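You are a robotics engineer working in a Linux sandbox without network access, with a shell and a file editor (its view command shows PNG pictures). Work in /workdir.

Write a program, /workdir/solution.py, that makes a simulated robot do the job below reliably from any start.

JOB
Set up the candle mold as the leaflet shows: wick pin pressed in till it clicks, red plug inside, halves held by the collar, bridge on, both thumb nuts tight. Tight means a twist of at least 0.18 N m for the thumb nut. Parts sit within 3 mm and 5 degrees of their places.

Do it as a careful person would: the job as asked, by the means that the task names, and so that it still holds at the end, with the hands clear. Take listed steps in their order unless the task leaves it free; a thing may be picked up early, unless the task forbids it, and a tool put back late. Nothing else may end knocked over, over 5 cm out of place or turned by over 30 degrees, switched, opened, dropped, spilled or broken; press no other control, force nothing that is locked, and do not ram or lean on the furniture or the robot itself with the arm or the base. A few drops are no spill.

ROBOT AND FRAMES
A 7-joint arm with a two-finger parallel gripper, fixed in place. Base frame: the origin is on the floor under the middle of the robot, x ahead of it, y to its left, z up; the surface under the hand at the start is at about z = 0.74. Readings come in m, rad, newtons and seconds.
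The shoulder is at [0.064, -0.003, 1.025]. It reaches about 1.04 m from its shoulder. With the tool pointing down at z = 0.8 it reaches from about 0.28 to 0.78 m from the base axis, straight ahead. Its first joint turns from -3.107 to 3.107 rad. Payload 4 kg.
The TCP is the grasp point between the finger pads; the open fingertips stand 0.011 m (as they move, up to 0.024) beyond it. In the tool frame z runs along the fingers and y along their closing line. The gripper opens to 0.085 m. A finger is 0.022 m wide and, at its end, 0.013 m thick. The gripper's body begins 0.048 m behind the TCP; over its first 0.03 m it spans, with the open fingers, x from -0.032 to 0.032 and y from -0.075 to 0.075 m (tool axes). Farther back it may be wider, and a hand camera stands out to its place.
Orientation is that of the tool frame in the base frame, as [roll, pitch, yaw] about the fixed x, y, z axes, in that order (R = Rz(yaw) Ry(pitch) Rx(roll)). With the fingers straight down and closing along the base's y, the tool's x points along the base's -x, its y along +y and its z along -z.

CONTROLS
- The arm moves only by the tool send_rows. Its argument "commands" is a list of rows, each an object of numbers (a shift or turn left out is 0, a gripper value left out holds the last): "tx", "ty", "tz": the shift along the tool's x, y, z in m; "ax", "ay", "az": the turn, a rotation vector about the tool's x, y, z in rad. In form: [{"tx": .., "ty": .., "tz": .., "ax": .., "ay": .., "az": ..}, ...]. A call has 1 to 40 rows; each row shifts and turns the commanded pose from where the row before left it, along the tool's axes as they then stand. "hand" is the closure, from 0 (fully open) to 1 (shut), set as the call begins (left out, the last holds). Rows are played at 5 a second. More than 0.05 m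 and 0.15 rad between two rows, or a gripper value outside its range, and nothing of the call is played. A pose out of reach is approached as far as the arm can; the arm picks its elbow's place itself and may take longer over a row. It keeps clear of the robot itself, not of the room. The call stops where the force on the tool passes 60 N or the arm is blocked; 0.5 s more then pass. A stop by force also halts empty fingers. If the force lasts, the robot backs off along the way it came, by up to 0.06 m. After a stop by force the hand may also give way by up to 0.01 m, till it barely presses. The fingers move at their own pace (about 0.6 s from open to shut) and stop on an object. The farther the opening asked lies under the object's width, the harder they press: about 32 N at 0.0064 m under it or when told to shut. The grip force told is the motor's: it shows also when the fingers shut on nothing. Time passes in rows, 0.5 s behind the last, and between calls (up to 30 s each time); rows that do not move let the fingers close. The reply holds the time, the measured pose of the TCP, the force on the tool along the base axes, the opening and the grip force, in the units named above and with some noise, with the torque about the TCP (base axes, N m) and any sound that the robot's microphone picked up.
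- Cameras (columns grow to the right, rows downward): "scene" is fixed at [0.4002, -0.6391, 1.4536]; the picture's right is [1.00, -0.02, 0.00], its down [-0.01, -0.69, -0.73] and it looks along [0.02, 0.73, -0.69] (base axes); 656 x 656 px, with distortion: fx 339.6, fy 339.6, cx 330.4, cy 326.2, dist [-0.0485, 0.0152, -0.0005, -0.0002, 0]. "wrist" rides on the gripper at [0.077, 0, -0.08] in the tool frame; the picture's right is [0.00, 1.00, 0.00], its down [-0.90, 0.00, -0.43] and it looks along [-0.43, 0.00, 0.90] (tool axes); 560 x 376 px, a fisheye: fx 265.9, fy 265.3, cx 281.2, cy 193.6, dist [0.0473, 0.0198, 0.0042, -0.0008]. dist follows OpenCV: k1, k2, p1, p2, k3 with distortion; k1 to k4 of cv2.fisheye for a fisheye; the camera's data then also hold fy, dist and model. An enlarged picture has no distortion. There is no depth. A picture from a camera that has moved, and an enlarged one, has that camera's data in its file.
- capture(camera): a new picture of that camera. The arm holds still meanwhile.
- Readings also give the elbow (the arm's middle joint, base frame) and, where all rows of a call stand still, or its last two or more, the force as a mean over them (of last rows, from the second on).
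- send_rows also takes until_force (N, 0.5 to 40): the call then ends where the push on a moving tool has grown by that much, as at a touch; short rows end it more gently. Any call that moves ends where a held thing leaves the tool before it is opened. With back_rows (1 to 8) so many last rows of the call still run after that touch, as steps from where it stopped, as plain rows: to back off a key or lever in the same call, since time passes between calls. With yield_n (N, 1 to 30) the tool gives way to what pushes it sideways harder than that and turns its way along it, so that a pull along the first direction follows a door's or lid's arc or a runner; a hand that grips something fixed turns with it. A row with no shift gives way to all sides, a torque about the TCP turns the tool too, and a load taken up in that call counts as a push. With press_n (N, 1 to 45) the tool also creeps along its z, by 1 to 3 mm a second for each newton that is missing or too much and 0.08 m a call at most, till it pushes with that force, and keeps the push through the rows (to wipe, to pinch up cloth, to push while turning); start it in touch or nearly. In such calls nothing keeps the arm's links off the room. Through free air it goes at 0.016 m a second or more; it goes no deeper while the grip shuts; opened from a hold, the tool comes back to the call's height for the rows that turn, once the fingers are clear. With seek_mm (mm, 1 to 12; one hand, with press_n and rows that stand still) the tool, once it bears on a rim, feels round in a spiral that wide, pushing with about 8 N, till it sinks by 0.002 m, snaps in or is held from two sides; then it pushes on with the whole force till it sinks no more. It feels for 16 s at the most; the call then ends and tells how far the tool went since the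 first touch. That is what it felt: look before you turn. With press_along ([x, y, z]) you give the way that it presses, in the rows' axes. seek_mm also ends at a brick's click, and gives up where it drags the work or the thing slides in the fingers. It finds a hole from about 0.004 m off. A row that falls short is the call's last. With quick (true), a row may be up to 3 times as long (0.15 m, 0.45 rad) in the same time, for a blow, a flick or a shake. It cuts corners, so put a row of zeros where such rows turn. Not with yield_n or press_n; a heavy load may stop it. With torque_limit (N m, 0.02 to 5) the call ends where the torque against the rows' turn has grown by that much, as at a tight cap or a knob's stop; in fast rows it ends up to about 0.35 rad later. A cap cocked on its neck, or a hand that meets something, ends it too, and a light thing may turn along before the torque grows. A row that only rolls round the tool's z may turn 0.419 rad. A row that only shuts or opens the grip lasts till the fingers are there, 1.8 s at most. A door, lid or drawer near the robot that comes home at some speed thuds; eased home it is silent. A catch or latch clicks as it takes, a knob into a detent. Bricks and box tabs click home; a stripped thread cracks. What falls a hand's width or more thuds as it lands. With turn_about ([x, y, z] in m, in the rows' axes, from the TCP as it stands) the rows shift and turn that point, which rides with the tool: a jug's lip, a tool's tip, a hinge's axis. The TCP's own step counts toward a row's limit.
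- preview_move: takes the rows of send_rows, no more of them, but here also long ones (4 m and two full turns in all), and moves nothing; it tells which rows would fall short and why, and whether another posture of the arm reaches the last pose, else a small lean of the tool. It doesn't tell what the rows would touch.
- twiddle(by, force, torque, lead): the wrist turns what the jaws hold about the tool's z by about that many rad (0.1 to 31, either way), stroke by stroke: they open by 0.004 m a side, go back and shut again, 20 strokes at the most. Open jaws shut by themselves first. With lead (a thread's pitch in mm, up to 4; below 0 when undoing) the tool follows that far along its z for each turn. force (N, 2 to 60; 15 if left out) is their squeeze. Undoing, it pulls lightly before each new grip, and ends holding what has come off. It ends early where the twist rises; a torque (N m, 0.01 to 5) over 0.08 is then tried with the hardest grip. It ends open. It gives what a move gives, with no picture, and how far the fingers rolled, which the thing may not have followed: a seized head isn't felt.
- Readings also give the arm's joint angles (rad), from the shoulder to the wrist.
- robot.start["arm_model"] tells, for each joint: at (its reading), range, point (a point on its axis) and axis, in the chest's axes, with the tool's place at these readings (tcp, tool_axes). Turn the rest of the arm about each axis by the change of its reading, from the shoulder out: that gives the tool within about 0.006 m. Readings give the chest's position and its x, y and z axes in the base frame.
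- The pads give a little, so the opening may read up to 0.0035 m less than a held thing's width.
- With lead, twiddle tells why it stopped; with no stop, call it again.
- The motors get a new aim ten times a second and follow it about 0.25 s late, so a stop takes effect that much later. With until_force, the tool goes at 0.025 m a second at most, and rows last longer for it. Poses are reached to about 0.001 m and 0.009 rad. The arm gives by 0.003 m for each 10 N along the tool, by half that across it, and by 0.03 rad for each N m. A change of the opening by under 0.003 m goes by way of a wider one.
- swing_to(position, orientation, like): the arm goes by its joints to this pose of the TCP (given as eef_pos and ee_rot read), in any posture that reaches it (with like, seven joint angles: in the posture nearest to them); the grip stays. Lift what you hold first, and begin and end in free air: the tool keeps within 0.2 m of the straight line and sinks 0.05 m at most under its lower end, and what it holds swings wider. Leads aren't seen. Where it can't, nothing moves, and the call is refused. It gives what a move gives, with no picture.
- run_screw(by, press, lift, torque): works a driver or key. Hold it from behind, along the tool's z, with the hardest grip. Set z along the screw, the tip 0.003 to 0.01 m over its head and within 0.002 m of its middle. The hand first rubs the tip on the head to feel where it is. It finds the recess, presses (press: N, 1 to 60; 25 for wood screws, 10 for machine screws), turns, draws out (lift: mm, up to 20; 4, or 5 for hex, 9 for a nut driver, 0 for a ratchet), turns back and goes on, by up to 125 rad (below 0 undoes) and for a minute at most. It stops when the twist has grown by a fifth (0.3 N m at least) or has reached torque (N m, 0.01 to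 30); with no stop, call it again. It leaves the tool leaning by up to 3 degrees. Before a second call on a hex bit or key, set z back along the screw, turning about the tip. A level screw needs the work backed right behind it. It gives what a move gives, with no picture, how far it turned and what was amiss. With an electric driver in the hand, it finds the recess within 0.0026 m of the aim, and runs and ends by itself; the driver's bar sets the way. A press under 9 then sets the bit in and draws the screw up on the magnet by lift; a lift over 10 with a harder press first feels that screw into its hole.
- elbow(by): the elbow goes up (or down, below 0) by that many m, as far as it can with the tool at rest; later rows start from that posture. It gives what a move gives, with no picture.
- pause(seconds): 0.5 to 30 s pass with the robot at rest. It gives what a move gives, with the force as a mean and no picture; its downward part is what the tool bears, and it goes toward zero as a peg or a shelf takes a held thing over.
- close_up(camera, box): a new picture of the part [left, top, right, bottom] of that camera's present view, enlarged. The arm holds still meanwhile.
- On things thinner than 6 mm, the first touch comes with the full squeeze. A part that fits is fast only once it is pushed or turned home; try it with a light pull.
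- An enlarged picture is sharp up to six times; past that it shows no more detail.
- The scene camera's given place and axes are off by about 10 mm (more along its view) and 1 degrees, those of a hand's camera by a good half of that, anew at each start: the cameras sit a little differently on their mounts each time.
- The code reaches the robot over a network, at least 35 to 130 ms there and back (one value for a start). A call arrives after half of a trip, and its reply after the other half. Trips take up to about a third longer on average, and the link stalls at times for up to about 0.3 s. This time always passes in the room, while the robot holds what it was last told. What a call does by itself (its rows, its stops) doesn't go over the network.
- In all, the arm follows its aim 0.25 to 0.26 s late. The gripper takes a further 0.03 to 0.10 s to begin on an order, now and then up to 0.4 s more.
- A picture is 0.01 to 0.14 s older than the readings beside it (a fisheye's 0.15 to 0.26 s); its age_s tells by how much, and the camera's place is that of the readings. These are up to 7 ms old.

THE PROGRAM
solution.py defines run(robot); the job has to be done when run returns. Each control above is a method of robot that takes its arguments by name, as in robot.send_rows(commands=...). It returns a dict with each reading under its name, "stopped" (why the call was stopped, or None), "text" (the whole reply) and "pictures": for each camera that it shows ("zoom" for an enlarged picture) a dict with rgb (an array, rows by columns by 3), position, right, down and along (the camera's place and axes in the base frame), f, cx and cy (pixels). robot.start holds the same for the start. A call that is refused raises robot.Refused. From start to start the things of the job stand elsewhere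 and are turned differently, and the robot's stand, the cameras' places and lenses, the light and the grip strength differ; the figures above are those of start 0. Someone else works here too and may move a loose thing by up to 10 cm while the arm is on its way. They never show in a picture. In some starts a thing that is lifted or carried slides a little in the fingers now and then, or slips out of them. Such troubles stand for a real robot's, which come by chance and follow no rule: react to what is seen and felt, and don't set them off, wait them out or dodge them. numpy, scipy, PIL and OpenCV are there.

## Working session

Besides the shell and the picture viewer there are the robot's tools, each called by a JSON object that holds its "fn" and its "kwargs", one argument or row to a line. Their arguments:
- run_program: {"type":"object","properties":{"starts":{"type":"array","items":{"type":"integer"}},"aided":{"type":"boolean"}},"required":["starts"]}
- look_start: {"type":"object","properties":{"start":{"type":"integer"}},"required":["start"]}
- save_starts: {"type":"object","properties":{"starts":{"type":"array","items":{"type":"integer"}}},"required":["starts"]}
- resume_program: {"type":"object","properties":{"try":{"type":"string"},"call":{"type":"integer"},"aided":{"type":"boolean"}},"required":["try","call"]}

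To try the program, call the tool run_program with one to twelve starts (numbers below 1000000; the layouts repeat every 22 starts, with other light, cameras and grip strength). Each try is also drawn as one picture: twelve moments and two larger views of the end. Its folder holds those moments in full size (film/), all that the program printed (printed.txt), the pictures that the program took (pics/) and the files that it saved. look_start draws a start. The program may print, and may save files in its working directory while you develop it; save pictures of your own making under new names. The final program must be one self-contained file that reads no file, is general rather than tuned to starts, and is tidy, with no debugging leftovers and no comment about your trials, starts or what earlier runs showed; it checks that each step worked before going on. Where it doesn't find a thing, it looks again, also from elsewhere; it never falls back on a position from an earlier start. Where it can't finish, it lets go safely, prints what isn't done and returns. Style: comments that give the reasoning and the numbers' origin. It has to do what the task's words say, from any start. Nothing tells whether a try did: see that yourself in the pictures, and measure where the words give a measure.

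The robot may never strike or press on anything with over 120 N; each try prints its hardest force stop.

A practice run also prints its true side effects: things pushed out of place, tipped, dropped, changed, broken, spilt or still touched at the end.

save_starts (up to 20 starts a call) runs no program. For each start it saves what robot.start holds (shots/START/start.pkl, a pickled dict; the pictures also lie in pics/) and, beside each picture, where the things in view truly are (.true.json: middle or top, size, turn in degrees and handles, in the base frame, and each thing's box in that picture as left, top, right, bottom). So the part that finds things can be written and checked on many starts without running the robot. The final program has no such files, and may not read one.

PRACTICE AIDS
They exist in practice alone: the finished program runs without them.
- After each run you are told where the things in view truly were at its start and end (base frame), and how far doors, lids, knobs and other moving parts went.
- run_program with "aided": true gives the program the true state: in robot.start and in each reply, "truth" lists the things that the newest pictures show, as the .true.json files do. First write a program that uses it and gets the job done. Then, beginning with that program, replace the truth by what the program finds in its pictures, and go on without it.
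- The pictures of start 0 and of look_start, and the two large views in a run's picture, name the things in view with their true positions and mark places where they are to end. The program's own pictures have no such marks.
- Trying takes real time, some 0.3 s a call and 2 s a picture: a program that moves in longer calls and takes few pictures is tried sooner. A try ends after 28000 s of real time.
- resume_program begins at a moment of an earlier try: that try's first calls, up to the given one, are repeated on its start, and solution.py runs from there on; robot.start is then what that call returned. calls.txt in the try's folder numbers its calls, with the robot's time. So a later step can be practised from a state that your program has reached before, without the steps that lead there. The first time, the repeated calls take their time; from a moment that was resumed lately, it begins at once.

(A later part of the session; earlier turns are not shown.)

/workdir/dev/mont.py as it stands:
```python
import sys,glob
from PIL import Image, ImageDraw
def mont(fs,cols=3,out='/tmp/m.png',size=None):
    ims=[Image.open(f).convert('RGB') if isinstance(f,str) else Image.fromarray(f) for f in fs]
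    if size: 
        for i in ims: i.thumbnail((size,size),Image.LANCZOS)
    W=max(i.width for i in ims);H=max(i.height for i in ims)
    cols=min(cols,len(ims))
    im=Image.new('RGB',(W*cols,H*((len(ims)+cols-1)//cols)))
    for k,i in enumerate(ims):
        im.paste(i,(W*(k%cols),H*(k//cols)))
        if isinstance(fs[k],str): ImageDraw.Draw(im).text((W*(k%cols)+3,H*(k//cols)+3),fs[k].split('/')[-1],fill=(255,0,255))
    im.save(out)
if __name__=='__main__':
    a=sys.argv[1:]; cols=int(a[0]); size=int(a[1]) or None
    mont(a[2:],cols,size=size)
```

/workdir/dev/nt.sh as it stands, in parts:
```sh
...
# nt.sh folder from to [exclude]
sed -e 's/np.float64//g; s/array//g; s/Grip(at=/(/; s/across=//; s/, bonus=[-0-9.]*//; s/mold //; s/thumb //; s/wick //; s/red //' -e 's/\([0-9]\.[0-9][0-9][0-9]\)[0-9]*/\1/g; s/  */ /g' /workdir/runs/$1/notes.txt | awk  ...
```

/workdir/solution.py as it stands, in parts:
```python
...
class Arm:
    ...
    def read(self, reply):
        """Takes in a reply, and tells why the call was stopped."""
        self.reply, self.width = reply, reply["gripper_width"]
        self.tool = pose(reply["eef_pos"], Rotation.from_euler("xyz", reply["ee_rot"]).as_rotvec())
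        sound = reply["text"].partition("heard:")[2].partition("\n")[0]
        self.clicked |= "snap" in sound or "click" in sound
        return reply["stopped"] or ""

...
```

{"fn": "run_program", "kwargs": {
  "starts": [206,207,208,209,210,211,212,213,214,215,216,217],
  "aided": true
}}

```text
start 206: the program ran to its end; ended at 1370 s after 605 calls; force stops 0; side effects: none; picture: runs/044_start206/film.png
truly, at the start (base frame, m): mold plug middle [0.574, 0.143, 0.749], turned -25.0 degrees; mold half middle [0.615, 0.381, 0.78], turned 138.0 degrees; mold half middle [0.529, 0.265, 0.78], turned -57.0 degrees; mold collar middle [0.576, 0.021, 0.749], turned 29.0 degrees; wick bridge middle [0.672, -0.09, 0.746], turned 159.0 degrees; wick pin middle [0.758, 0.306, 0.804], turned 180.0 degrees; thumb nut middle [0.507, -0.065, 0.748], turned -14.0 degrees; thumb nut middle [0.574, -0.104, 0.748], turned 174.0 degrees; mold foot middle [0.69, 0.07, 0.799], turned -90.0 degrees
truly, at the end (base frame, m): mold plug middle [0.69, 0.07, 0.765], turned -81.0 degrees; mold half middle [0.69, 0.082, 0.796], turned 90.0 degrees; mold half middle [0.69, 0.058, 0.796], turned -91.0 degrees; mold collar middle [0.69, 0.071, 0.813], turned 9.0 degrees; wick bridge middle [0.69, 0.07, 0.842], turned 90.0 degrees; wick pin middle [0.69, 0.07, 0.803], turned 159.0 degrees; thumb nut middle [0.69, 0.018, 0.856], turned -41.0 degrees; thumb nut middle [0.69, 0.122, 0.856], turned 173.0 degrees; mold foot middle [0.69, 0.07, 0.799], turned -90.0 degrees
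put the plug on: the red plug slipped out of the fingers
stand the first half: the mold half slipped out of the fingers
lay the bridge on: the bridge slipped out of the fingers
start the first nut: the thumb nut isn't where it was
The mold is set up.

start 207: the program ran to its end; ended at 2260 s after 915 calls; force stops 0; side effects: none; picture: runs/044_start207/film.png
truly, at the start (base frame, m): mold plug middle [0.554, 0.361, 0.749], turned -60.0 degrees; mold half middle [0.615, 0.448, 0.78], turned 77.0 degrees; mold half middle [0.632, 0.366, 0.78], turned -143.0 degrees; mold collar middle [0.585, 0.12, 0.749], turned -78.0 degrees; wick bridge middle [0.726, 0.013, 0.746], turned 117.0 degrees; wick pin middle [0.759, 0.456, 0.804], turned 180.0 degrees; thumb nut middle [0.548, -0.07, 0.748], turned -64.0 degrees; thumb nut middle [0.696, -0.103, 0.748], turned -56.0 degrees; mold foot middle [0.69, 0.22, 0.799], turned -90.0 degrees; clay wheel bead middle [0.63, -0.185, 0.748], turned -70.0 degrees; clay bowl bead middle [0.72, -0.185, 0.751], turned -70.0 degrees; clay ball bead middle [0.63, -0.27, 0.755], turned -70.0 degrees; clay barrel bead middle [0.71, -0.27, 0.749], turned -70.0 degrees; clay bird middle [0.785, -0.23, 0.763], turned -90.0 degrees
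truly, at the end (base frame, m): mold plug middle [0.69, 0.22, 0.765], turned -104.0 degrees; mold half middle [0.689, 0.209, 0.796], turned -90.0 degrees; mold half middle [0.69, 0.232, 0.796], turned 90.0 degrees; mold collar middle [0.689, 0.22, 0.813], turned -88.0 degrees; wick bridge middle [0.69, 0.219, 0.842], turned 90.0 degrees; wick pin middle [0.69, 0.22, 0.802], turned -180.0 degrees; thumb nut middle [0.69, 0.168, 0.856], turned -107.0 degrees; thumb nut middle [0.69, 0.272, 0.856], turned -65.0 degrees; mold foot middle [0.69, 0.22, 0.799], turned -90.0 degrees
stand the first half: the mold half slipped out of the fingers
stand the first half: the mold half slipped out of the fingers
stand the second half: the mold half slipped out of the fingers
stand the second half: the mold half slipped out of the fingers
stand the second half: the mold half slipped out of the fingers
start the first nut: the thumb nut slipped out of the fingers
start the first nut: the thumb nut slipped out of the fingers
start the second nut: the thumb nut slipped out of the fingers
The mold is set up.

start 208: the program ran to its end; ended at 1605 s after 709 calls; force stops 0; side effects: none; picture: runs/044_start208/film.png
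truly, at the start (base frame, m): mold plug middle [0.533, 0.234, 0.749], turned 18.0 degrees; mold half middle [0.732, 0.092, 0.78], turned -15.0 degrees; mold half middle [0.628, 0.368, 0.78], turned -146.0 degrees; mold collar middle [0.461, 0.112, 0.749], turned 109.0 degrees; wick bridge middle [0.73, -0.074, 0.746], turned -175.0 degrees; wick pin middle [0.709, 0.356, 0.804], turned 180.0 degrees; thumb nut middle [0.578, -0.117, 0.748], turned 39.0 degrees; thumb nut middle [0.633, -0.128, 0.748], turned -132.0 degrees; mold foot middle [0.64, 0.12, 0.799], turned -90.0 degrees; leaflet middle [0.908, 0.225, 0.873], turned -87.0 degrees
truly, at the end (base frame, m): mold plug middle [0.64, 0.12, 0.765], turned -13.0 degrees; mold half middle [0.64, 0.131, 0.796], turned 90.0 degrees; mold half middle [0.641, 0.108, 0.796], turned -90.0 degrees; mold collar middle [0.641, 0.12, 0.813], turned 108.0 degrees; wick bridge middle [0.641, 0.12, 0.842], turned -90.0 degrees; wick pin middle [0.64, 0.12, 0.803], turned 150.0 degrees; thumb nut middle [0.64, 0.068, 0.856], turned -93.0 degrees; thumb nut middle [0.64, 0.172, 0.856], turned -135.0 degrees; mold foot middle [0.64, 0.12, 0.799], turned -90.0 degrees
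stand the first half: the mold half slipped out of the fingers
slide the collar on: the collar slipped out of the fingers
start the first nut: the thumb nut slipped out of the fingers
The mold is set up.

start 209: the program ran to its end; ended at 1516 s after 683 calls; force stops 0; side effects: none; picture: runs/044_start209/film.png
truly, at the start (base frame, m): mold plug middle [0.427, 0.203, 0.749], turned 29.0 degrees; mold half middle [0.673, 0.33, 0.78], turned 106.0 degrees; mold half middle [0.747, 0.174, 0.78], turned 92.0 degrees; mold collar middle [0.485, 0.089, 0.749], turned 15.0 degrees; wick bridge middle [0.746, 0.042, 0.746], turned -68.0 degrees; wick pin middle [0.708, 0.406, 0.804], turned -180.0 degrees; thumb nut middle [0.642, 0.028, 0.748], turned -138.0 degrees; thumb nut middle [0.559, 0.0, 0.748], turned -66.0 degrees; clay ball bead middle [0.58, -0.32, 0.755], turned -70.0 degrees; clay wheel bead middle [0.58, -0.235, 0.748], turned -70.0 degrees; clay bowl bead middle [0.67, -0.235, 0.751], turned -70.0 degrees; clay barrel bead middle [0.66, -0.32, 0.749], turned -70.0 degrees; totem foot middle [0.63, -0.45, 0.761], turned -90.0 degrees; clay bird middle [0.735, -0.279, 0.763], turned -90.0 degrees; clay block bead middle [0.58, -0.58, 0.75], turned -70.0 degrees
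truly, at the end (base frame, m): mold plug middle [0.64, 0.17, 0.765], turned -19.0 degrees; mold half middle [0.64, 0.182, 0.796], turned 90.0 degrees; mold half middle [0.64, 0.159, 0.796], turned -90.0 degrees; mold collar middle [0.64, 0.171, 0.813], turned 4.0 degrees; wick bridge middle [0.639, 0.169, 0.842], turned -90.0 degrees; wick pin middle [0.64, 0.17, 0.803], turned 158.0 degrees; thumb nut middle [0.64, 0.118, 0.856], turned -142.0 degrees; thumb nut middle [0.64, 0.222, 0.856], turned -107.0 degrees; mold foot middle [0.64, 0.17, 0.799], turned -90.0 degrees
put the plug on: the red plug isn't where it was
stand the first half: the mold half slipped out of the fingers
stand the first half: the mold half slipped out of the fingers
lay the bridge on: the bridge slipped out of the fingers
The mold is set up.

start 210: the program ran to its end; ended at 1363 s after 576 calls; force stops 0; side effects: none; picture: runs/044_start210/film.png
truly, at the start (base frame, m): mold plug middle [0.559, 0.143, 0.749], turned 154.0 degrees; mold half middle [0.752, 0.08, 0.78], turned 131.0 degrees; mold half middle [0.471, 0.102, 0.78], turned -153.0 degrees; mold collar middle [0.52, -0.073, 0.749], turned -54.0 degrees; wick bridge middle [0.767, -0.043, 0.746], turned -108.0 degrees; wick pin middle [0.708, 0.256, 0.804], turned -180.0 degrees; thumb nut middle [0.612, -0.259, 0.748], turned -150.0 degrees; thumb nut middle [0.595, -0.195, 0.748], turned 93.0 degrees; clay wheel bead middle [0.58, -0.385, 0.748], turned -70.0 degrees; clay ball bead middle [0.58, -0.47, 0.755], turned -70.0 degrees
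truly, at the end (base frame, m): mold plug middle [0.64, 0.02, 0.765], turned 130.0 degrees; mold half middle [0.64, 0.031, 0.796], turned 90.0 degrees; mold half middle [0.64, 0.009, 0.796], turned -90.0 degrees; mold collar middle [0.64, 0.02, 0.813], turned -74.0 degrees; wick bridge middle [0.64, 0.019, 0.842], turned 90.0 degrees; wick pin middle [0.64, 0.019, 0.803], turned 140.0 degrees; thumb nut middle [0.641, 0.071, 0.856], turned -168.0 degrees; thumb nut middle [0.64, -0.033, 0.856], turned 83.0 degrees; mold foot middle [0.64, 0.019, 0.799], turned -90.0 degrees
put the plug on: the red plug slipped out of the fingers
stand the first half: the mold half slipped out of the fingers
stand the second half: the mold half slipped out of the fingers
lay the bridge on: the bridge slipped out of the fingers
The mold is set up.

start 211: the program ran to its end; ended at 1228 s after 519 calls; force stops 0; side effects: none; picture: runs/044_start211/film.png
truly, at the start (base frame, m): mold plug middle [0.457, 0.172, 0.749], turned 102.0 degrees; mold half middle [0.741, 0.134, 0.78], turned 29.0 degrees; mold half middle [0.437, 0.353, 0.78], turned 70.0 degrees; mold collar middle [0.44, -0.01, 0.749], turned 173.0 degrees; wick bridge middle [0.707, -0.053, 0.746], turned 0.0 degrees; wick pin middle [0.709, 0.356, 0.804], turned 180.0 degrees; thumb nut middle [0.423, -0.118, 0.748], turned -15.0 degrees; thumb nut middle [0.716, -0.135, 0.748], turned -100.0 degrees; mold foot middle [0.64, 0.12, 0.799], turned -90.0 degrees; leaflet middle [0.927, 0.16, 0.873], turned -86.0 degrees
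truly, at the end (base frame, m): mold plug middle [0.64, 0.12, 0.765], turned 71.0 degrees; mold half middle [0.64, 0.109, 0.796], turned -90.0 degrees; mold half middle [0.641, 0.132, 0.796], turned 90.0 degrees; mold collar middle [0.641, 0.12, 0.813], turned 166.0 degrees; wick bridge middle [0.641, 0.12, 0.842], turned 90.0 degrees; wick pin middle [0.64, 0.12, 0.803], turned 151.0 degrees; thumb nut middle [0.64, 0.172, 0.856], turned -17.0 degrees; thumb nut middle [0.641, 0.068, 0.856], turned 173.0 degrees; mold foot middle [0.64, 0.12, 0.799], turned -90.0 degrees
slide the collar on: the collar slipped out of the fingers
lay the bridge on: the bridge slipped out of the fingers
start the first nut: the thumb nut slipped out of the fingers
The mold is set up.

start 212: the program ran to its end; ended at 1323 s after 592 calls; force stops 0; side effects: none; picture: runs/044_start212/film.png
truly, at the start (base frame, m): mold plug middle [0.549, 0.318, 0.749], turned 18.0 degrees; mold half middle [0.761, 0.139, 0.78], turned 108.0 degrees; mold half middle [0.591, 0.389, 0.78], turned -180.0 degrees; mold collar middle [0.529, -0.028, 0.749], turned -42.0 degrees; wick bridge middle [0.754, -0.023, 0.746], turned -64.0 degrees; wick pin middle [0.708, 0.406, 0.804], turned -180.0 degrees; thumb nut middle [0.628, 0.01, 0.748], turned 133.0 degrees; thumb nut middle [0.761, -0.144, 0.748], turned 128.0 degrees; mold foot middle [0.64, 0.17, 0.799], turned -90.0 degrees; clay wheel bead middle [0.58, -0.235, 0.748], turned -70.0 degrees; clay bowl bead middle [0.67, -0.235, 0.751], turned -70.0 degrees; clay ball bead middle [0.58, -0.32, 0.755], turned -70.0 degrees
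truly, at the end (base frame, m): mold plug middle [0.64, 0.17, 0.765], turned -14.0 degrees; mold half middle [0.639, 0.159, 0.796], turned -90.0 degrees; mold half middle [0.64, 0.182, 0.796], turned 90.0 degrees; mold collar middle [0.639, 0.17, 0.813], turned -60.0 degrees; wick bridge middle [0.64, 0.17, 0.842], turned -90.0 degrees; wick pin middle [0.64, 0.17, 0.803], turned 160.0 degrees; thumb nut middle [0.64, 0.118, 0.856], turned 115.0 degrees; thumb nut middle [0.64, 0.222, 0.856], turned 130.0 degrees; mold foot middle [0.64, 0.17, 0.799], turned -90.0 degrees
stand the first half: the mold half slipped out of the fingers
slide the collar on: the collar slipped out of the fingers
start the first nut: the thumb nut slipped out of the fingers
The mold is set up.

start 213: the program ran to its end; ended at 1469 s after 633 calls; force stops 0; side effects: none; picture: runs/044_start213/film.png
truly, at the start (base frame, m): mold plug middle [0.464, 0.254, 0.749], turned -57.0 degrees; mold half middle [0.585, 0.405, 0.78], turned 98.0 degrees; mold half middle [0.655, 0.239, 0.78], turned 84.0 degrees; mold collar middle [0.563, 0.025, 0.749], turned -16.0 degrees; wick bridge middle [0.742, -0.027, 0.746], turned 175.0 degrees; wick pin middle [0.758, 0.356, 0.804], turned -180.0 degrees; thumb nut middle [0.531, -0.07, 0.748], turned 159.0 degrees; thumb nut middle [0.634, -0.073, 0.748], turned 83.0 degrees; mold foot middle [0.69, 0.12, 0.799], turned -90.0 degrees
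truly, at the end (base frame, m): mold plug middle [0.69, 0.121, 0.765], turned -109.0 degrees; mold half middle [0.691, 0.132, 0.796], turned 90.0 degrees; mold half middle [0.69, 0.109, 0.796], turned -90.0 degrees; mold collar middle [0.691, 0.121, 0.813], turned -47.0 degrees; wick bridge middle [0.69, 0.12, 0.842], turned 90.0 degrees; wick pin middle [0.69, 0.12, 0.803], turned 170.0 degrees; thumb nut middle [0.691, 0.068, 0.856], turned 139.0 degrees; thumb nut middle [0.69, 0.172, 0.856], turned 48.0 degrees; mold foot middle [0.69, 0.12, 0.799], turned -90.0 degrees
stand the first half: the mold half slipped out of the fingers
stand the first half: the mold half slipped out of the fingers
The mold is set up.

start 214: the program ran to its end; ended at 4039 s after 1509 calls; force stops 0; side effects: pillar nut1 on the floor; picture: runs/044_start214/film.png
truly, at the start (base frame, m): mold plug middle [0.524, 0.082, 0.749], turned 139.0 degrees; mold half middle [0.514, 0.187, 0.78], turned 49.0 degrees; mold half middle [0.732, -0.017, 0.78], turned 178.0 degrees; mold collar middle [0.454, -0.004, 0.749], turned -94.0 degrees; wick bridge middle [0.684, -0.132, 0.746], turned -172.0 degrees; wick pin middle [0.708, 0.306, 0.804], turned 180.0 degrees; thumb nut middle [0.641, -0.251, 0.748], turned 180.0 degrees; thumb nut middle [0.671, -0.188, 0.748], turned 76.0 degrees; mold foot middle [0.64, 0.07, 0.799], turned -90.0 degrees; leaflet middle [0.936, 0.035, 0.873], turned -94.0 degrees
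truly, at the end (base frame, m): mold half middle [0.64, 0.059, 0.796], turned -91.0 degrees; mold half middle [0.64, 0.082, 0.796], turned 89.0 degrees; mold collar middle [0.641, 0.071, 0.813], turned -128.0 degrees; wick bridge middle [0.64, 0.07, 0.842], turned -90.0 degrees; wick pin middle [0.64, 0.07, 0.802], turned 150.0 degrees; thumb nut middle [0.64, 0.122, 0.856], turned 0.0 degrees; clay wheel bead middle [0.58, -0.335, 0.748], turned -70.0 degrees; clay bowl bead middle [0.67, -0.335, 0.751], turned -70.0 degrees; clay ball bead middle [0.58, -0.42, 0.755], turned -70.0 degrees; clay barrel bead middle [0.66, -0.42, 0.749], turned -70.0 degrees; mold foot middle [0.64, 0.07, 0.799], turned -90.0 degrees; clay bird middle [0.735, -0.38, 0.763], turned -90.0 degrees
put the plug on: the red plug slipped out of the fingers
slide the collar on: the collar slipped out of the fingers
start the first nut: the thumb nut slipped out of the fingers
start the first nut: the thumb nut slipped out of the fingers
start the first nut: the fingers missed the thumb nut
start the first nut: the thumb nut slipped out of the fingers
start the first nut: the thumb nut slipped out of the fingers
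start the first nut: the thumb nut slipped out of the fingers
start the second nut: no thumb nut is to be seen
start the second nut: no thumb nut is to be seen
start the second nut: no thumb nut is to be seen
start the second nut: no thumb nut is to be seen
start the second nut: no thumb nut is to be seen
start the second nut: no thumb nut is to be seen
start the second nut: no thumb nut is to be seen
start the second nut: no thumb nut is to be seen
Not done: start the second nut; tighten the second nut; try the first nut again

start 215: the program ran to its end; ended at 1840 s after 797 calls; force stops 0; side effects: none; picture: runs/044_start215/film.png
truly, at the start (base frame, m): mold plug middle [0.585, 0.192, 0.749], turned -83.0 degrees; mold half middle [0.629, 0.289, 0.78], turned -88.0 degrees; mold half middle [0.469, 0.277, 0.78], turned 104.0 degrees; mold collar middle [0.511, 0.008, 0.749], turned 164.0 degrees; wick bridge middle [0.709, -0.094, 0.746], turned -85.0 degrees; wick pin middle [0.708, 0.306, 0.804], turned 180.0 degrees; thumb nut middle [0.517, -0.078, 0.748], turned -94.0 degrees; thumb nut middle [0.575, -0.14, 0.748], turned -65.0 degrees
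truly, at the end (base frame, m): mold plug middle [0.64, 0.069, 0.765], turned -104.0 degrees; mold half middle [0.64, 0.058, 0.796], turned -89.0 degrees; mold half middle [0.64, 0.081, 0.796], turned 91.0 degrees; mold collar middle [0.64, 0.069, 0.813], turned 164.0 degrees; wick bridge middle [0.64, 0.069, 0.842], turned -90.0 degrees; wick pin middle [0.64, 0.07, 0.803], turned 158.0 degrees; thumb nut middle [0.64, 0.018, 0.856], turned -122.0 degrees; thumb nut middle [0.64, 0.122, 0.856], turned -67.0 degrees; mold foot middle [0.64, 0.07, 0.799], turned -90.0 degrees
stand the first half: the mold half slipped out of the fingers
stand the first half: the mold half slipped out of the fingers
stand the second half: the mold half slipped out of the fingers
stand the second half: the mold half slipped out of the fingers
stand the second half: the mold half slipped out of the fingers
start the first nut: the thumb nut slipped out of the fingers
The mold is set up.

start 216: the program ran to its end; ended at 1265 s after 562 calls; force stops 0; side effects: none; picture: runs/044_start216/film.png
truly, at the start (base frame, m): mold plug middle [0.46, 0.132, 0.749], turned 121.0 degrees; mold half middle [0.651, 0.325, 0.78], turned 147.0 degrees; mold half middle [0.639, 0.229, 0.78], turned -23.0 degrees; mold collar middle [0.513, -0.055, 0.749], turned -56.0 degrees; wick bridge middle [0.705, -0.126, 0.746], turned 33.0 degrees; wick pin middle [0.708, 0.256, 0.804], turned 180.0 degrees; thumb nut middle [0.509, -0.239, 0.748], turned -136.0 degrees; thumb nut middle [0.642, -0.311, 0.748], turned 80.0 degrees; mold foot middle [0.64, 0.02, 0.799], turned -90.0 degrees; leaflet middle [0.92, 0.025, 0.873], turned -85.0 degrees
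truly, at the end (base frame, m): mold plug middle [0.64, 0.02, 0.765], turned 95.0 degrees; mold half middle [0.64, 0.031, 0.796], turned 90.0 degrees; mold half middle [0.64, 0.008, 0.796], turned -90.0 degrees; mold collar middle [0.64, 0.02, 0.813], turned -50.0 degrees; wick bridge middle [0.641, 0.019, 0.842], turned 90.0 degrees; wick pin middle [0.64, 0.02, 0.803], turned 141.0 degrees; thumb nut middle [0.64, -0.032, 0.856], turned -160.0 degrees; thumb nut middle [0.64, 0.072, 0.856], turned 82.0 degrees; mold foot middle [0.64, 0.02, 0.799], turned -90.0 degrees
stand the first half: the mold half slipped out of the fingers
slide the collar on: the collar slipped out of the fingers
start the first nut: the thumb nut slipped out of the fingers
The mold is set up.

start 217: the program ran to its end; ended at 3042 s after 1044 calls; force stops 0; side effects: none; picture: runs/044_start217/film.png
truly, at the start (base frame, m): mold plug middle [0.607, 0.219, 0.749], turned 22.0 degrees; mold half middle [0.517, 0.191, 0.78], turned -136.0 degrees; mold half middle [0.473, 0.101, 0.78], turned -38.0 degrees; mold collar middle [0.539, -0.126, 0.749], turned 34.0 degrees; wick bridge middle [0.676, -0.098, 0.746], turned 159.0 degrees; wick pin middle [0.708, 0.306, 0.804], turned 180.0 degrees; thumb nut middle [0.521, -0.242, 0.748], turned 64.0 degrees; thumb nut middle [0.685, -0.199, 0.748], turned 33.0 degrees; mold foot middle [0.64, 0.07, 0.799], turned -90.0 degrees
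truly, at the end (base frame, m): mold plug middle [0.64, 0.07, 0.765], turned 6.0 degrees; mold half middle [0.64, 0.082, 0.796], turned 90.0 degrees; mold half middle [-0.16, 0.108, 0.057], turned 69.0 degrees; mold collar middle [0.539, -0.126, 0.749], turned 34.0 degrees; wick bridge middle [0.676, -0.098, 0.746], turned 159.0 degrees; wick pin middle [0.64, 0.07, 0.802], turned 150.0 degrees; thumb nut middle [0.521, -0.242, 0.748], turned 64.0 degrees; thumb nut middle [0.685, -0.199, 0.748], turned 33.0 degrees; mold foot middle [0.64, 0.07, 0.799], turned -90.0 degrees
put the plug on: the red plug slipped out of the fingers
stand the first half: the mold half slipped out of the fingers
stand the first half: the mold half slipped out of the fingers
stand the first half: the mold half slipped out of the fingers
stand the second half: no mold half is to be seen
stand the second half: no mold half is to be seen
stand the second half: no mold half is to be seen
stand the second half: no mold half is to be seen
stand the second half: no mold half is to be seen
stand the second half: no mold half is to be seen
stand the second half: no mold half is to be seen
stand the second half: no mold half is to be seen
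Not done: stand the second half; slide the collar on; lay the bridge on; start the first nut; tighten the first nut; start the second nut; tighten the second nut; try the first nut again
```

```bash
cd /workdir; cp dev/final_042.py solution.py; cmp solution.py runs/043_start205/solution.py && echo "solution.py = tested final"; for f in p1_base p2_fit p3_parts p4_eyes p5_job; do cmp dev/$f.py dev/v7/$f.py; done; for s in 214 217; do echo == $s; grep -E "inject|## drop|setback|take |shut |located|heard|spot|shove" runs/044_start$s/notes.txt | sed -E 's/Grip\(at=//; s/across=array//; s/, bonus=[-0-9.e]+//; s/np.float64//g' | cut -c1-175 | awk '/no (thumb nut|mold half) is/{print; exit} {print}' | tail -42; done
```

```text
solution.py = tested final
== 214
[595 t=1174] shut thumb nut 0.028
[595 t=1174] spot 0.017 [ 0.5  -0.2   0.74]
    !! [596 t=1177] ['heard: thud']
    !! [597 t=1178] ['heard: thud', 'STOP stopped in row 3: the held thing left the tool; the commanded pose is now the measured one']
[597 t=1178] setback start the first nut the thumb nut slipped out of the fingers
    !! [598 t=1180] ['heard: thud']
[634 t=1242] located thumb nut 0.814 0.850 [ 0.01 -0.03 -1.  ] | err [0.1 0.2 1. ] tilt 178.2/180
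[644 t=1283] located thumb nut 0.244 0.050 [0.1  0.97 0.2 ] | err [ -57.  -240.6    6.8] tilt 78.2/180
[654 t=1321] located thumb nut 0.298 0.290 [0.78 0.06 0.62] | err [  35.1 -240.3   21.1] tilt 51.3/180
[664 t=1364] located thumb nut 0.240 0.080 [0.68 0.61 0.41] | err [ -55.8 -242.1    6.1] tilt 65.8/180
[674 t=1404] located thumb nut 0.304 0.140 [ 0.99 -0.13 -0.03] | err [  54.3 -238.9    6.2] tilt 91.6/180
[674 t=1404] take thumb nut -0.008 [ 0.63 -0.09  0.76] tilt -0.600 (0, 0, 0.0135), ([0., 1., 0.]), width=0.0278) [ 1. -0. -0.]
[683 t=1439] shut thumb nut 0.028
[683 t=1439] spot 0.015 [ 0.53 -0.1   0.75]
[701 t=1486] located thumb nut 0.892 0.770 [-0.02 -1.   -0.01] | err [-0.5  0.8  0.9] tilt 90.5/90
[701 t=1486] take thumb nut -0.001 [ 0.54 -0.1   0.75] tilt -0.600 (0, 0, 0.0135), ([0., 1., 0.]), width=0.0278) [0. 0. 1.]
[708 t=1522] shut thumb nut 0.028
[708 t=1522] spot 0.017 [ 0.53 -0.11  0.74]
[709 t=1525] setback start the first nut the thumb nut slipped out of the fingers
[747 t=1593] located thumb nut 0.861 0.960 [ 0.04 -0.01 -1.  ] | err [-0.4 -0.5  1.1] tilt 177.7/180
[757 t=1635] located thumb nut 0.257 0.050 [-0.99 -0.12 -0.02] | err [   7.5 -277.5    6.5] tilt 90.9/180
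[767 t=1674] located thumb nut 0.302 0.300 [ 0.42 -0.67  0.61] | err [ 100.9 -276.    20.2] tilt 52.3/180
[777 t=1715] located thumb nut 0.248 0.090 [0.69 0.62 0.38] | err [   9.6 -278.7    6.2] tilt 67.9/180
[787 t=1756] located thumb nut 0.308 0.140 [ 0.12  0.99 -0.02] | err [ 120.3 -274.7    6.2] tilt 91.2/180
[787 t=1756] take thumb nut -0.008 [ 0.56 -0.05  0.76] tilt -0.600 (0, 0, 0.0135), ([0., 1., 0.]), width=0.0278) [ 1.  0. -0.]
[797 t=1788] shut thumb nut 0.028
[797 t=1788] spot 0.016 [ 0.5  -0.04  0.75]
[814 t=1838] located thumb nut 0.918 0.820 [-0.27 -0.96  0.01] | err [0.2 0.  0.6] tilt 89.4/90
[814 t=1838] take thumb nut -0.001 [ 0.49 -0.04  0.75] tilt -0.600 (0, 0, 0.0135), ([0., 1., 0.]), width=0.0278) [0. 0. 1.]
[823 t=1870] shut thumb nut 0.028
[823 t=1870] spot 0.017 [ 0.5  -0.05  0.74]
[840 t=1914] located thumb nut 0.859 0.990 [0. 0. 1.] | err [-0.5  0.1  0.4] tilt 0.1/0
[840 t=1914] take thumb nut 0.008 [ 0.5  -0.05  0.74] tilt 0.000 (0, 0, 0.0135), ([0., 1., 0.]), width=0.0278) None
[853 t=1943] shut thumb nut 0.028
    ## drop ['thumb nut', 'bring', -1, 0.9] at [0.64 0.12 0.9 ]
[862 t=1954] setback start the first nut the thumb nut slipped out of the fingers
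[926 t=2231] located thumb nut 0.310 0.300 [-0.5  -0.63  0.6 ] | err [  21.8 -451.2  -87.5] tilt 53.2/0
[936 t=2268] located thumb nut 0.250 0.050 [ 0.81  0.59 -0.01] | err [ -71.2 -452.3 -101.3] tilt 90.8/0
[946 t=2305] located thumb nut 0.243 0.090 [0.04 0.92 0.39] | err [ -69.  -453.3 -101.8] tilt 67.2/0
[956 t=2345] located thumb nut 0.271 0.220 [ 0.07  1.   -0.05] | err [  41.3 -450.1 -101.5] tilt 92.9/0
[966 t=2384] located thumb nut 0.279 0.240 [0.67 0.65 0.36] | err [ -53.8 -533.  -101.8] tilt 68.8/0
[966 t=2384] setback start the second nut no thumb nut is to be seen
== 217
[36 t=62] take wick pin 0.006 [0.71 0.31 0.75] tilt -0.500 (0, 0, 0.0915), ([0., 1., 0.]), width=0.005) None
[51 t=98] shut wick pin 0.005
    !! [67 t=125] ['heard: snap']
[75 t=139] take red plug 0.008 [0.61 0.22 0.74] tilt 0.000 (0, 0, 0.015), ([0., 1., 0.]), width=0.037) None
[89 t=160] shut red plug 0.036
    ## drop ['red plug', 'present', -1, 0.7] at [0.64 0.07 0.9 ]
[96 t=169] setback put the plug on the red plug slipped out of the fingers
[122 t=204] take mold half 0.011 [0.53 0.2  0.74] tilt 0.000 (0.003, 0, 0.064), ([0., 1., 0.]), width=0.0457) None
[134 t=232] shut mold half 0.046
[136 t=234] setback stand the first half the mold half slipped out of the fingers
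[177 t=307] located mold half 0.910 1.300 [-1.   -0.1  -0.02] | err [ 0.3 -0.6  1.8] tilt 91.4/90
[177 t=307] take mold half 0.011 [0.46 0.11 0.74] tilt 0.000 (0.003, 0, 0.064), ([0., 1., 0.]), width=0.0457) None
[188 t=343] shut mold half 0.046
    ## drop ['mold half', 'check_foot', -1, 0.8] at [0.47 0.11 0.91]
[192 t=348] setback stand the first half the mold half slipped out of the fingers
[235 t=426] located mold half 0.921 1.320 [-1.   -0.1  -0.02] | err [ 0.4 -0.6  1.8] tilt 91.4/90
[245 t=467] located mold half 0.934 1.340 [-1.    0.08 -0.03] | err [-0.3 -0.7  1.9] tilt 91.6/90
[245 t=467] take mold half -0.002 [0.47 0.1  0.77] tilt -0.600 (0.002, 0, 0.03), ([-0., -1., -0.]), width=0.061) [0. 0. 1.]
[254 t=509] shut mold half 0.062
[254 t=509] spot 0.016 [0.47 0.05 0.74]
    !! [256 t=513] ['heard: thud, thud', 'STOP stopped in row 3: the held thing left the tool; the commanded pose is now the measured one']
[256 t=513] setback stand the first half the mold half slipped out of the fingers
[299 t=588] located mold half 0.926 1.320 [-1.   -0.09 -0.02] | err [ 0.4 -0.5  1.8] tilt 91.4/90
[309 t=634] located mold half 0.304 0.130 [-0.55 -0.83  0.06] | err [-104.5  487.6  113.9] tilt 86.3/90
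[320 t=683] located mold half 0.047 0.100 [-0.42 -0.6  -0.68] | err [ 329.8 -474.5   94. ] tilt 132.8/90
[331 t=726] located mold half 0.000 -0.000 [ 0.35  0.93 -0.1 ] | err [166.2   9.5  22.3] tilt 95.7/90
[342 t=764] located mold half 0.289 0.010 [-0.7  -0.11  0.71] | err [ 148.9 -530.    24.9] tilt 44.8/90
[342 t=764] take mold half -0.007 [0.53 0.21 0.77] tilt 0.000 (0.003, 0, 0.064), ([0., 1., 0.]), width=0.0457) [-1. -0.  0.]
[352 t=797] shut mold half 0.046
[352 t=797] spot 0.017 [0.45 0.16 0.76]
[369 t=842] located mold half 0.912 1.310 [-1.   -0.1  -0.02] | err [0.  0.1 1.7] tilt 91.2/90
[369 t=842] take mold half -0.003 [0.45 0.17 0.76] tilt -0.600 (0.002, 0, 0.03), ([-0., -1., -0.]), width=0.061) [0. 0. 1.]
[379 t=883] shut mold half 0.062
[379 t=883] spot 0.017 [0.47 0.14 0.74]
[385 t=907] take mold half 0.009 [0.47 0.14 0.74] tilt 0.000 (0.003, 0, 0.064), ([0., 1., 0.]), width=0.0457) None
[396 t=927] shut mold half 0.046
[430 t=991] located mold half 0.000 -0.000 [-0.12 -0.01 -0.99] | err [ 57.1 185.2 -14.7] tilt 173.3/0
[440 t=1030] located mold half 0.000 -0.000 [-0.04  0.02  1.  ] | err [101.6 186.2 -15.6] tilt 2.7/0
[450 t=1068] located mold half 0.000 -0.000 [ 0.57  0.79 -0.21] | err [-95.7 420.9 -22.9] tilt 102.1/0
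[460 t=1110] located mold half 0.000 -0.000 [ 0.19  0.98 -0.11] | err [ 81.2 249.8 -23.6] tilt 96.4/0
[470 t=1148] located mold half 0.000 -0.000 [ 0.99 -0.16  0.03] | err [-393.4   95.8  -38.7] tilt 88.2/0
[470 t=1148] setback stand the second half no mold half is to be seen
```

```bash
cd /workdir; wc -l solution.py; echo "long lines: $(awk 'length>100' solution.py | wc -l)"; grep -nE "# dev|note\(|truth|open\(|imread|imwrite|pickle|time\.sleep" solution.py; echo "-- comments that might speak of trials:"; grep -niE "\b(starts? [0-9]|earlier run|trial|practice|debug)" solution.py; echo "-- prints:"; grep -n "print(" solution.py; python3 - <<'E'
import ast,collections
src=open('solution.py').read(); t=ast.parse(src)
used=collections.Counter([n.id for n in ast.walk(t) if isinstance(n,ast.Name) and isinstance(n.ctx,ast.Load)]+[n.attr for n in ast.walk(t) if isinstance(n,ast.Attribute) and isinstance(n.ctx,ast.Load)])
defs=[n.name for n in ast.walk(t) if isinstance(n,(ast.FunctionDef,ast.ClassDef))]+[a.asname or a.name for n in ast.walk(t) if isinstance(n,(ast.Import,ast.ImportFrom)) for a in n.names]
print('unused:',[d for d in defs if not used[d] and not d.startswith('__') and d!='run'])
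E
```

```text
1692 solution.py
long lines: 0
-- comments that might speak of trials:
824:        for shrink, step, trials, keep, twins in (
833:            options = dict(maxfev=trials, xatol=step / 20, fatol=1e-3,
1282:            # The shut tips are 26 mm across: they start 6 mm behind the part and 3 mm up its side.
1490:        guesses = [pose(lift * Z) @ part for lift in (0, 0.003, 0.006)]     # a nut starts 6 mm up
-- prints:
1684:            print(f"{step.name}: {setback}")
1691:        print(f"clear the hand: {setback}")
1692:    print("Not done: " + "; ".join(step.name for step in due) if due else "The mold is set up.")
unused: []
```

{"fn": "run_program", "kwargs": {
  "starts": [218,219,220,221,222,223,224,225,226,227]
}}

```text
start 218: the program ran to its end; ended at 875 s after 361 calls; force stops 0; side effects: none; picture: runs/045_start218/film.png
truly, at the start (base frame, m): mold plug middle [0.446, 0.465, 0.749], turned -51.0 degrees; mold half middle [0.493, 0.377, 0.78], turned 27.0 degrees; mold half middle [0.535, 0.212, 0.78], turned 12.0 degrees; mold collar middle [0.604, 0.13, 0.749], turned -91.0 degrees; wick bridge middle [0.71, 0.124, 0.746], turned 75.0 degrees; wick pin middle [0.709, 0.556, 0.804], turned 180.0 degrees; thumb nut middle [0.587, 0.058, 0.748], turned 129.0 degrees; thumb nut middle [0.53, 0.036, 0.748], turned -63.0 degrees; clay wheel bead middle [0.58, -0.085, 0.748], turned -70.0 degrees; clay ball bead middle [0.58, -0.17, 0.755], turned -70.0 degrees; clay bowl bead middle [0.67, -0.085, 0.751], turned -70.0 degrees; clay barrel bead middle [0.66, -0.17, 0.749], turned -70.0 degrees; clay bird middle [0.735, -0.13, 0.763], turned -90.0 degrees; totem foot middle [0.63, -0.3, 0.761], turned -90.0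 degrees; clay block bead middle [0.58, -0.43, 0.75], turned -70.0 degrees
truly, at the end (base frame, m): mold plug middle [0.64, 0.319, 0.765], turned -93.0 degrees; mold half middle [0.64, 0.332, 0.796], turned 90.0 degrees; mold half middle [0.64, 0.308, 0.796], turned -89.0 degrees; mold collar middle [0.64, 0.32, 0.813], turned -91.0 degrees; wick bridge middle [0.64, 0.319, 0.842], turned 90.0 degrees; wick pin middle [0.64, 0.319, 0.803], turned -170.0 degrees; thumb nut middle [0.64, 0.371, 0.856], turned 116.0 degrees; thumb nut middle [0.64, 0.267, 0.856], turned -78.0 degrees; mold foot middle [0.64, 0.319, 0.799], turned -90.0 degrees; clay wheel bead middle [0.58, -0.085, 0.748], turned -70.0 degrees
The mold is set up.

start 219: the program ran to its end; ended at 1062 s after 488 calls; force stops 0; side effects: none; picture: runs/045_start219/film.png
truly, at the start (base frame, m): mold plug middle [0.503, 0.175, 0.749], turned -28.0 degrees; mold half middle [0.713, 0.283, 0.78], turned 51.0 degrees; mold half middle [0.773, 0.125, 0.78], turned 56.0 degrees; mold collar middle [0.623, -0.017, 0.749], turned -99.0 degrees; wick bridge middle [0.755, -0.13, 0.746], turned -91.0 degrees; wick pin middle [0.708, 0.356, 0.804], turned -180.0 degrees; thumb nut middle [0.542, -0.089, 0.748], turned 73.0 degrees; thumb nut middle [0.492, -0.015, 0.748], turned 55.0 degrees; clay wheel bead middle [0.58, -0.285, 0.748], turned -70.0 degrees; clay ball bead middle [0.58, -0.37, 0.755], turned -70.0 degrees
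truly, at the end (base frame, m): mold plug middle [0.64, 0.12, 0.765], turned -50.0 degrees; mold half middle [0.64, 0.132, 0.796], turned 90.0 degrees; mold half middle [0.64, 0.109, 0.796], turned -90.0 degrees; mold collar middle [0.64, 0.121, 0.813], turned -99.0 degrees; wick bridge middle [0.641, 0.119, 0.842], turned -90.0 degrees; wick pin middle [0.64, 0.12, 0.803], turned 150.0 degrees; thumb nut middle [0.64, 0.068, 0.856], turned 58.0 degrees; thumb nut middle [0.64, 0.172, 0.856], turned 31.0 degrees; mold foot middle [0.64, 0.12, 0.799], turned -90.0 degrees
lay the bridge on: the bridge isn't where it was
The mold is set up.

start 220: the program ran to its end; ended at 1000 s after 460 calls; force stops 0; side effects: none; picture: runs/045_start220/film.png
truly, at the start (base frame, m): mold plug middle [0.532, 0.199, 0.749], turned 171.0 degrees; mold half middle [0.62, 0.33, 0.78], turned -43.0 degrees; mold half middle [0.497, 0.281, 0.78], turned 31.0 degrees; mold collar middle [0.571, 0.121, 0.749], turned 116.0 degrees; wick bridge middle [0.693, -0.018, 0.746], turned 78.0 degrees; wick pin middle [0.759, 0.406, 0.804], turned 180.0 degrees; thumb nut middle [0.641, -0.162, 0.748], turned -24.0 degrees; thumb nut middle [0.61, -0.051, 0.748], turned -170.0 degrees; mold foot middle [0.69, 0.17, 0.799], turned -90.0 degrees
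truly, at the end (base frame, m): mold plug middle [0.69, 0.17, 0.765], turned -175.0 degrees; mold half middle [0.69, 0.181, 0.796], turned 90.0 degrees; mold half middle [0.69, 0.158, 0.796], turned -90.0 degrees; mold collar middle [0.69, 0.17, 0.813], turned 106.0 degrees; wick bridge middle [0.69, 0.17, 0.842], turned 90.0 degrees; wick pin middle [0.69, 0.169, 0.802], turned -170.0 degrees; thumb nut middle [0.69, 0.222, 0.856], turned -32.0 degrees; thumb nut middle [0.69, 0.118, 0.856], turned -175.0 degrees; mold foot middle [0.69, 0.17, 0.799], turned -90.0 degrees
put the plug on: the red plug isn't where it was
The mold is set up.

start 221: the program ran to its end; ended at 1065 s after 475 calls; force stops 0; side effects: none; picture: runs/045_start221/film.png
truly, at the start (base frame, m): mold plug middle [0.542, 0.461, 0.749], turned 135.0 degrees; mold half middle [0.761, 0.403, 0.78], turned -132.0 degrees; mold half middle [0.497, 0.255, 0.78], turned -11.0 degrees; mold collar middle [0.574, 0.155, 0.749], turned -100.0 degrees; wick bridge middle [0.732, 0.043, 0.746], turned -55.0 degrees; wick pin middle [0.709, 0.556, 0.804], turned 180.0 degrees; thumb nut middle [0.583, 0.062, 0.748], turned 91.0 degrees; thumb nut middle [0.641, 0.011, 0.748], turned 124.0 degrees; clay wheel bead middle [0.58, -0.085, 0.748], turned -70.0 degrees; clay bowl bead middle [0.67, -0.085, 0.751], turned -70.0 degrees; clay ball bead middle [0.58, -0.17, 0.755], turned -70.0 degrees; mold foot middle [0.64, 0.32, 0.799], turned -90.0 degrees
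truly, at the end (base frame, m): mold plug middle [0.64, 0.32, 0.765], turned 128.0 degrees; mold half middle [0.639, 0.309, 0.796], turned -91.0 degrees; mold half middle [0.64, 0.331, 0.796], turned 89.0 degrees; mold collar middle [0.64, 0.319, 0.813], turned -110.0 degrees; wick bridge middle [0.641, 0.32, 0.842], turned -90.0 degrees; wick pin middle [0.64, 0.32, 0.803], turned -171.0 degrees; thumb nut middle [0.64, 0.372, 0.856], turned 77.0 degrees; thumb nut middle [0.64, 0.268, 0.856], turned 123.0 degrees; mold foot middle [0.64, 0.32, 0.799], turned -90.0 degrees; clay wheel bead middle [0.58, -0.085, 0.748], turned -70.0 degrees
put the plug on: the red plug isn't where it was
The mold is set up.

start 222: the program ran to its end; ended at 1117 s after 550 calls; force stops 0; side effects: none; picture: runs/045_start222/film.png
truly, at the start (base frame, m): mold plug middle [0.519, 0.32, 0.749], turned 5.0 degrees; mold half middle [0.767, 0.276, 0.78], turned 7.0 degrees; mold half middle [0.496, 0.427, 0.78], turned 174.0 degrees; mold collar middle [0.521, 0.144, 0.749], turned -87.0 degrees; wick bridge middle [0.74, 0.087, 0.746], turned 160.0 degrees; wick pin middle [0.709, 0.456, 0.804], turned 180.0 degrees; thumb nut middle [0.54, 0.003, 0.748], turned -38.0 degrees; thumb nut middle [0.62, -0.027, 0.748], turned -89.0 degrees; clay wheel bead middle [0.58, -0.185, 0.748], turned -70.0 degrees; mold foot middle [0.64, 0.22, 0.799], turned -90.0 degrees; clay bowl bead middle [0.67, -0.185, 0.751], turned -70.0 degrees; clay ball bead middle [0.58, -0.27, 0.755], turned -70.0 degrees
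truly, at the end (base frame, m): mold plug middle [0.639, 0.219, 0.765], turned -42.0 degrees; mold half middle [0.639, 0.208, 0.796], turned -89.0 degrees; mold half middle [0.639, 0.231, 0.796], turned 91.0 degrees; mold collar middle [0.639, 0.22, 0.813], turned -116.0 degrees; wick bridge middle [0.638, 0.219, 0.842], turned 91.0 degrees; wick pin middle [0.639, 0.22, 0.802], turned 166.0 degrees; thumb nut middle [0.638, 0.272, 0.856], turned -108.0 degrees; thumb nut middle [0.64, 0.168, 0.856], turned -95.0 degrees; mold foot middle [0.639, 0.22, 0.799], turned -89.0 degrees; clay wheel bead middle [0.58, -0.185, 0.748], turned -70.0 degrees
start the first nut: the thumb nut doesn't go on
The mold is set up.

start 223: the program ran to its end; ended at 1977 s after 845 calls; force stops 0; side effects: none; picture: runs/045_start223/film.png
truly, at the start (base frame, m): mold plug middle [0.552, 0.412, 0.749], turned 154.0 degrees; mold half middle [0.494, 0.286, 0.78], turned 32.0 degrees; mold half middle [0.681, 0.083, 0.78], turned -134.0 degrees; mold collar middle [0.554, 0.149, 0.749], turned 159.0 degrees; wick bridge middle [0.77, 0.042, 0.746], turned -87.0 degrees; wick pin middle [0.759, 0.456, 0.804], turned 180.0 degrees; thumb nut middle [0.643, -0.007, 0.748], turned -54.0 degrees; thumb nut middle [0.702, -0.057, 0.748], turned -157.0 degrees; clay ball bead middle [0.63, -0.27, 0.755], turned -70.0 degrees; clay wheel bead middle [0.63, -0.185, 0.748], turned -70.0 degrees; clay barrel bead middle [0.71, -0.27, 0.749], turned -70.0 degrees; clay bowl bead middle [0.72, -0.185, 0.751], turned -70.0 degrees; totem foot middle [0.68, -0.4, 0.761], turned -90.0 degrees; clay bird middle [0.785, -0.23, 0.763], turned -90.0 degrees; clay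 block bead middle [0.63, -0.53, 0.75], turned -70.0 degrees
truly, at the end (base frame, m): mold plug middle [0.69, 0.22, 0.765], turned 81.0 degrees; mold half middle [0.69, 0.209, 0.796], turned -90.0 degrees; mold half middle [0.69, 0.232, 0.796], turned 90.0 degrees; mold collar middle [0.689, 0.221, 0.813], turned 129.0 degrees; wick bridge middle [0.691, 0.22, 0.842], turned -90.0 degrees; wick pin middle [0.69, 0.22, 0.803], turned -179.0 degrees; thumb nut middle [0.69, 0.272, 0.856], turned -76.0 degrees; thumb nut middle [0.69, 0.168, 0.856], turned -111.0 degrees; mold foot middle [0.69, 0.22, 0.799], turned -90.0 degrees
put the plug on: the red plug slipped out of the fingers
stand the second half: the mold half slipped out of the fingers
stand the second half: the mold half slipped out of the fingers
stand the second half: the mold half slipped out of the fingers
stand the second half: the mold half slipped out of the fingers
start the second nut: the thumb nut slipped out of the fingers
The mold is set up.

start 224: the program ran to its end; ended at 946 s after 381 calls; force stops 0; side effects: none; picture: runs/045_start224/film.png
truly, at the start (base frame, m): mold plug middle [0.625, 0.286, 0.749], turned 128.0 degrees; mold half middle [0.861, 0.322, 0.78], turned -104.0 degrees; mold half middle [0.636, 0.146, 0.78], turned 152.0 degrees; mold collar middle [0.562, 0.004, 0.749], turned -15.0 degrees; wick bridge middle [0.763, -0.125, 0.746], turned -1.0 degrees; wick pin middle [0.808, 0.356, 0.804], turned -180.0 degrees; thumb nut middle [0.6, -0.083, 0.748], turned 32.0 degrees; thumb nut middle [0.601, -0.173, 0.748], turned -79.0 degrees; clay wheel bead middle [0.68, -0.285, 0.748], turned -70.0 degrees; clay ball bead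 middle [0.68, -0.37, 0.755], turned -70.0 degrees; clay bowl bead middle [0.77, -0.285, 0.751], turned -70.0 degrees; clay barrel bead middle [0.76, -0.37, 0.749], turned -70.0 degrees; mold foot middle [0.74, 0.12, 0.799], turned -90.0 degrees; clay bird middle [0.835, -0.329, 0.763], turned -90.0 degrees
truly, at the end (base frame, m): mold plug middle [0.74, 0.12, 0.765], turned 101.0 degrees; mold half middle [0.74, 0.108, 0.796], turned -89.0 degrees; mold half middle [0.74, 0.132, 0.796], turned 90.0 degrees; mold collar middle [0.74, 0.12, 0.813], turned -15.0 degrees; wick bridge middle [0.74, 0.12, 0.842], turned 90.0 degrees; wick pin middle [0.74, 0.12, 0.803], turned -168.0 degrees; thumb nut middle [0.74, 0.068, 0.856], turned 24.0 degrees; thumb nut middle [0.74, 0.172, 0.856], turned -83.0 degrees; mold foot middle [0.74, 0.12, 0.799], turned -90.0 degrees
The mold is set up.

start 225: the program ran to its end; ended at 903 s after 379 calls; force stops 0; side effects: none; picture: runs/045_start225/film.png
truly, at the start (base frame, m): mold plug middle [0.565, 0.315, 0.749], turned 2.0 degrees; mold half middle [0.663, 0.315, 0.78], turned -106.0 degrees; mold half middle [0.549, 0.154, 0.78], turned -177.0 degrees; mold collar middle [0.539, 0.071, 0.749], turned -14.0 degrees; wick bridge middle [0.737, -0.037, 0.746], turned 122.0 degrees; wick pin middle [0.759, 0.406, 0.804], turned 180.0 degrees; thumb nut middle [0.634, -0.074, 0.748], turned 40.0 degrees; thumb nut middle [0.636, -0.135, 0.748], turned 12.0 degrees; mold foot middle [0.69, 0.17, 0.799], turned -90.0 degrees
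truly, at the end (base frame, m): mold plug middle [0.69, 0.169, 0.765], turned -39.0 degrees; mold half middle [0.69, 0.181, 0.796], turned 91.0 degrees; mold half middle [0.69, 0.158, 0.796], turned -90.0 degrees; mold collar middle [0.69, 0.169, 0.813], turned -34.0 degrees; wick bridge middle [0.69, 0.17, 0.842], turned 90.0 degrees; wick pin middle [0.69, 0.169, 0.803], turned 169.0 degrees; thumb nut middle [0.69, 0.117, 0.856], turned 33.0 degrees; thumb nut middle [0.69, 0.221, 0.856], turned -1.0 degrees; mold foot middle [0.69, 0.169, 0.799], turned -90.0 degrees
The mold is set up.

start 226: the program ran to its end; ended at 262 s after 83 calls; force stops 0; side effects: none; picture: runs/045_start226/film.png
truly, at the start (base frame, m): mold plug middle [0.597, 0.23, 0.749], turned 171.0 degrees; mold half middle [0.472, 0.074, 0.78], turned -29.0 degrees; mold half middle [0.494, -0.029, 0.78], turned -172.0 degrees; mold collar middle [0.531, -0.119, 0.749], turned 102.0 degrees; wick bridge middle [0.72, -0.165, 0.746], turned 47.0 degrees; wick pin middle [0.708, 0.256, 0.804], turned 180.0 degrees; thumb nut middle [0.628, -0.14, 0.748], turned 121.0 degrees; thumb nut middle [0.582, -0.248, 0.748], turned 151.0 degrees; mold foot middle [0.64, 0.02, 0.799], turned -90.0 degrees
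truly, at the end (base frame, m): mold plug middle [0.597, 0.23, 0.749], turned 171.0 degrees; mold half middle [0.472, 0.074, 0.78], turned -29.0 degrees; mold half middle [0.494, -0.029, 0.78], turned -172.0 degrees; mold collar middle [0.531, -0.119, 0.749], turned 102.0 degrees; wick bridge middle [0.72, -0.165, 0.746], turned 47.0 degrees; wick pin middle [0.708, 0.256, 0.804], turned 180.0 degrees; thumb nut middle [0.628, -0.14, 0.748], turned 121.0 degrees; thumb nut middle [0.582, -0.248, 0.748], turned 151.0 degrees
press the pin in: the foot isn't to be seen
press the pin in: the foot isn't to be seen
press the pin in: the foot isn't to be seen
press the pin in: the foot isn't to be seen
press the pin in: the foot isn't to be seen
press the pin in: the foot isn't to be seen
press the pin in: the foot isn't to be seen
press the pin in: the foot isn't to be seen
Not done: press the pin in; put the plug on; stand the first half; stand the second half; slide the collar on; lay the bridge on; start the first nut; tighten the first nut; start the second nut; tighten the second nut; try the first nut again

start 227: the program ran to its end; ended at 935 s after 428 calls; force stops 0; side effects: none; picture: runs/045_start227/film.png
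truly, at the start (base frame, m): mold plug middle [0.562, 0.385, 0.749], turned 123.0 degrees; mold half middle [0.548, 0.464, 0.78], turned 51.0 degrees; mold half middle [0.624, 0.318, 0.78], turned -118.0 degrees; mold collar middle [0.465, 0.122, 0.749], turned -101.0 degrees; wick bridge middle [0.663, 0.012, 0.746], turned 17.0 degrees; wick pin middle [0.709, 0.406, 0.804], turned 180.0 degrees; thumb nut middle [0.541, -0.064, 0.748], turned -72.0 degrees; thumb nut middle [0.654, -0.065, 0.748], turned -147.0 degrees; mold foot middle [0.64, 0.17, 0.799], turned -90.0 degrees
truly, at the end (base frame, m): mold plug middle [0.641, 0.17, 0.765], turned 86.0 degrees; mold half middle [0.641, 0.158, 0.796], turned -90.0 degrees; mold half middle [0.641, 0.181, 0.796], turned 90.0 degrees; mold collar middle [0.641, 0.17, 0.813], turned -121.0 degrees; wick bridge middle [0.64, 0.169, 0.842], turned 90.0 degrees; wick pin middle [0.64, 0.17, 0.803], turned 139.0 degrees; thumb nut middle [0.64, 0.222, 0.856], turned -85.0 degrees; thumb nut middle [0.64, 0.118, 0.856], turned 179.0 degrees; mold foot middle [0.64, 0.17, 0.799], turned -90.0 degrees
The mold is set up.
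```

```bash
cd /workdir; ls runs/045_start226/pics | grep png | head -12; cd runs/045_start226/pics; python3 /workdir/dev/mont.py 2 560 $(ls *_wrist.png | sed -n 3,6p)
```

```text
000_scene.png
000_wrist.png
001_wrist.png
006_wrist.png
009_wrist.png
012_wrist.png
015_wrist.png
020_wrist.png
023_wrist.png
026_wrist.png
029_wrist.png
034_wrist.png
```

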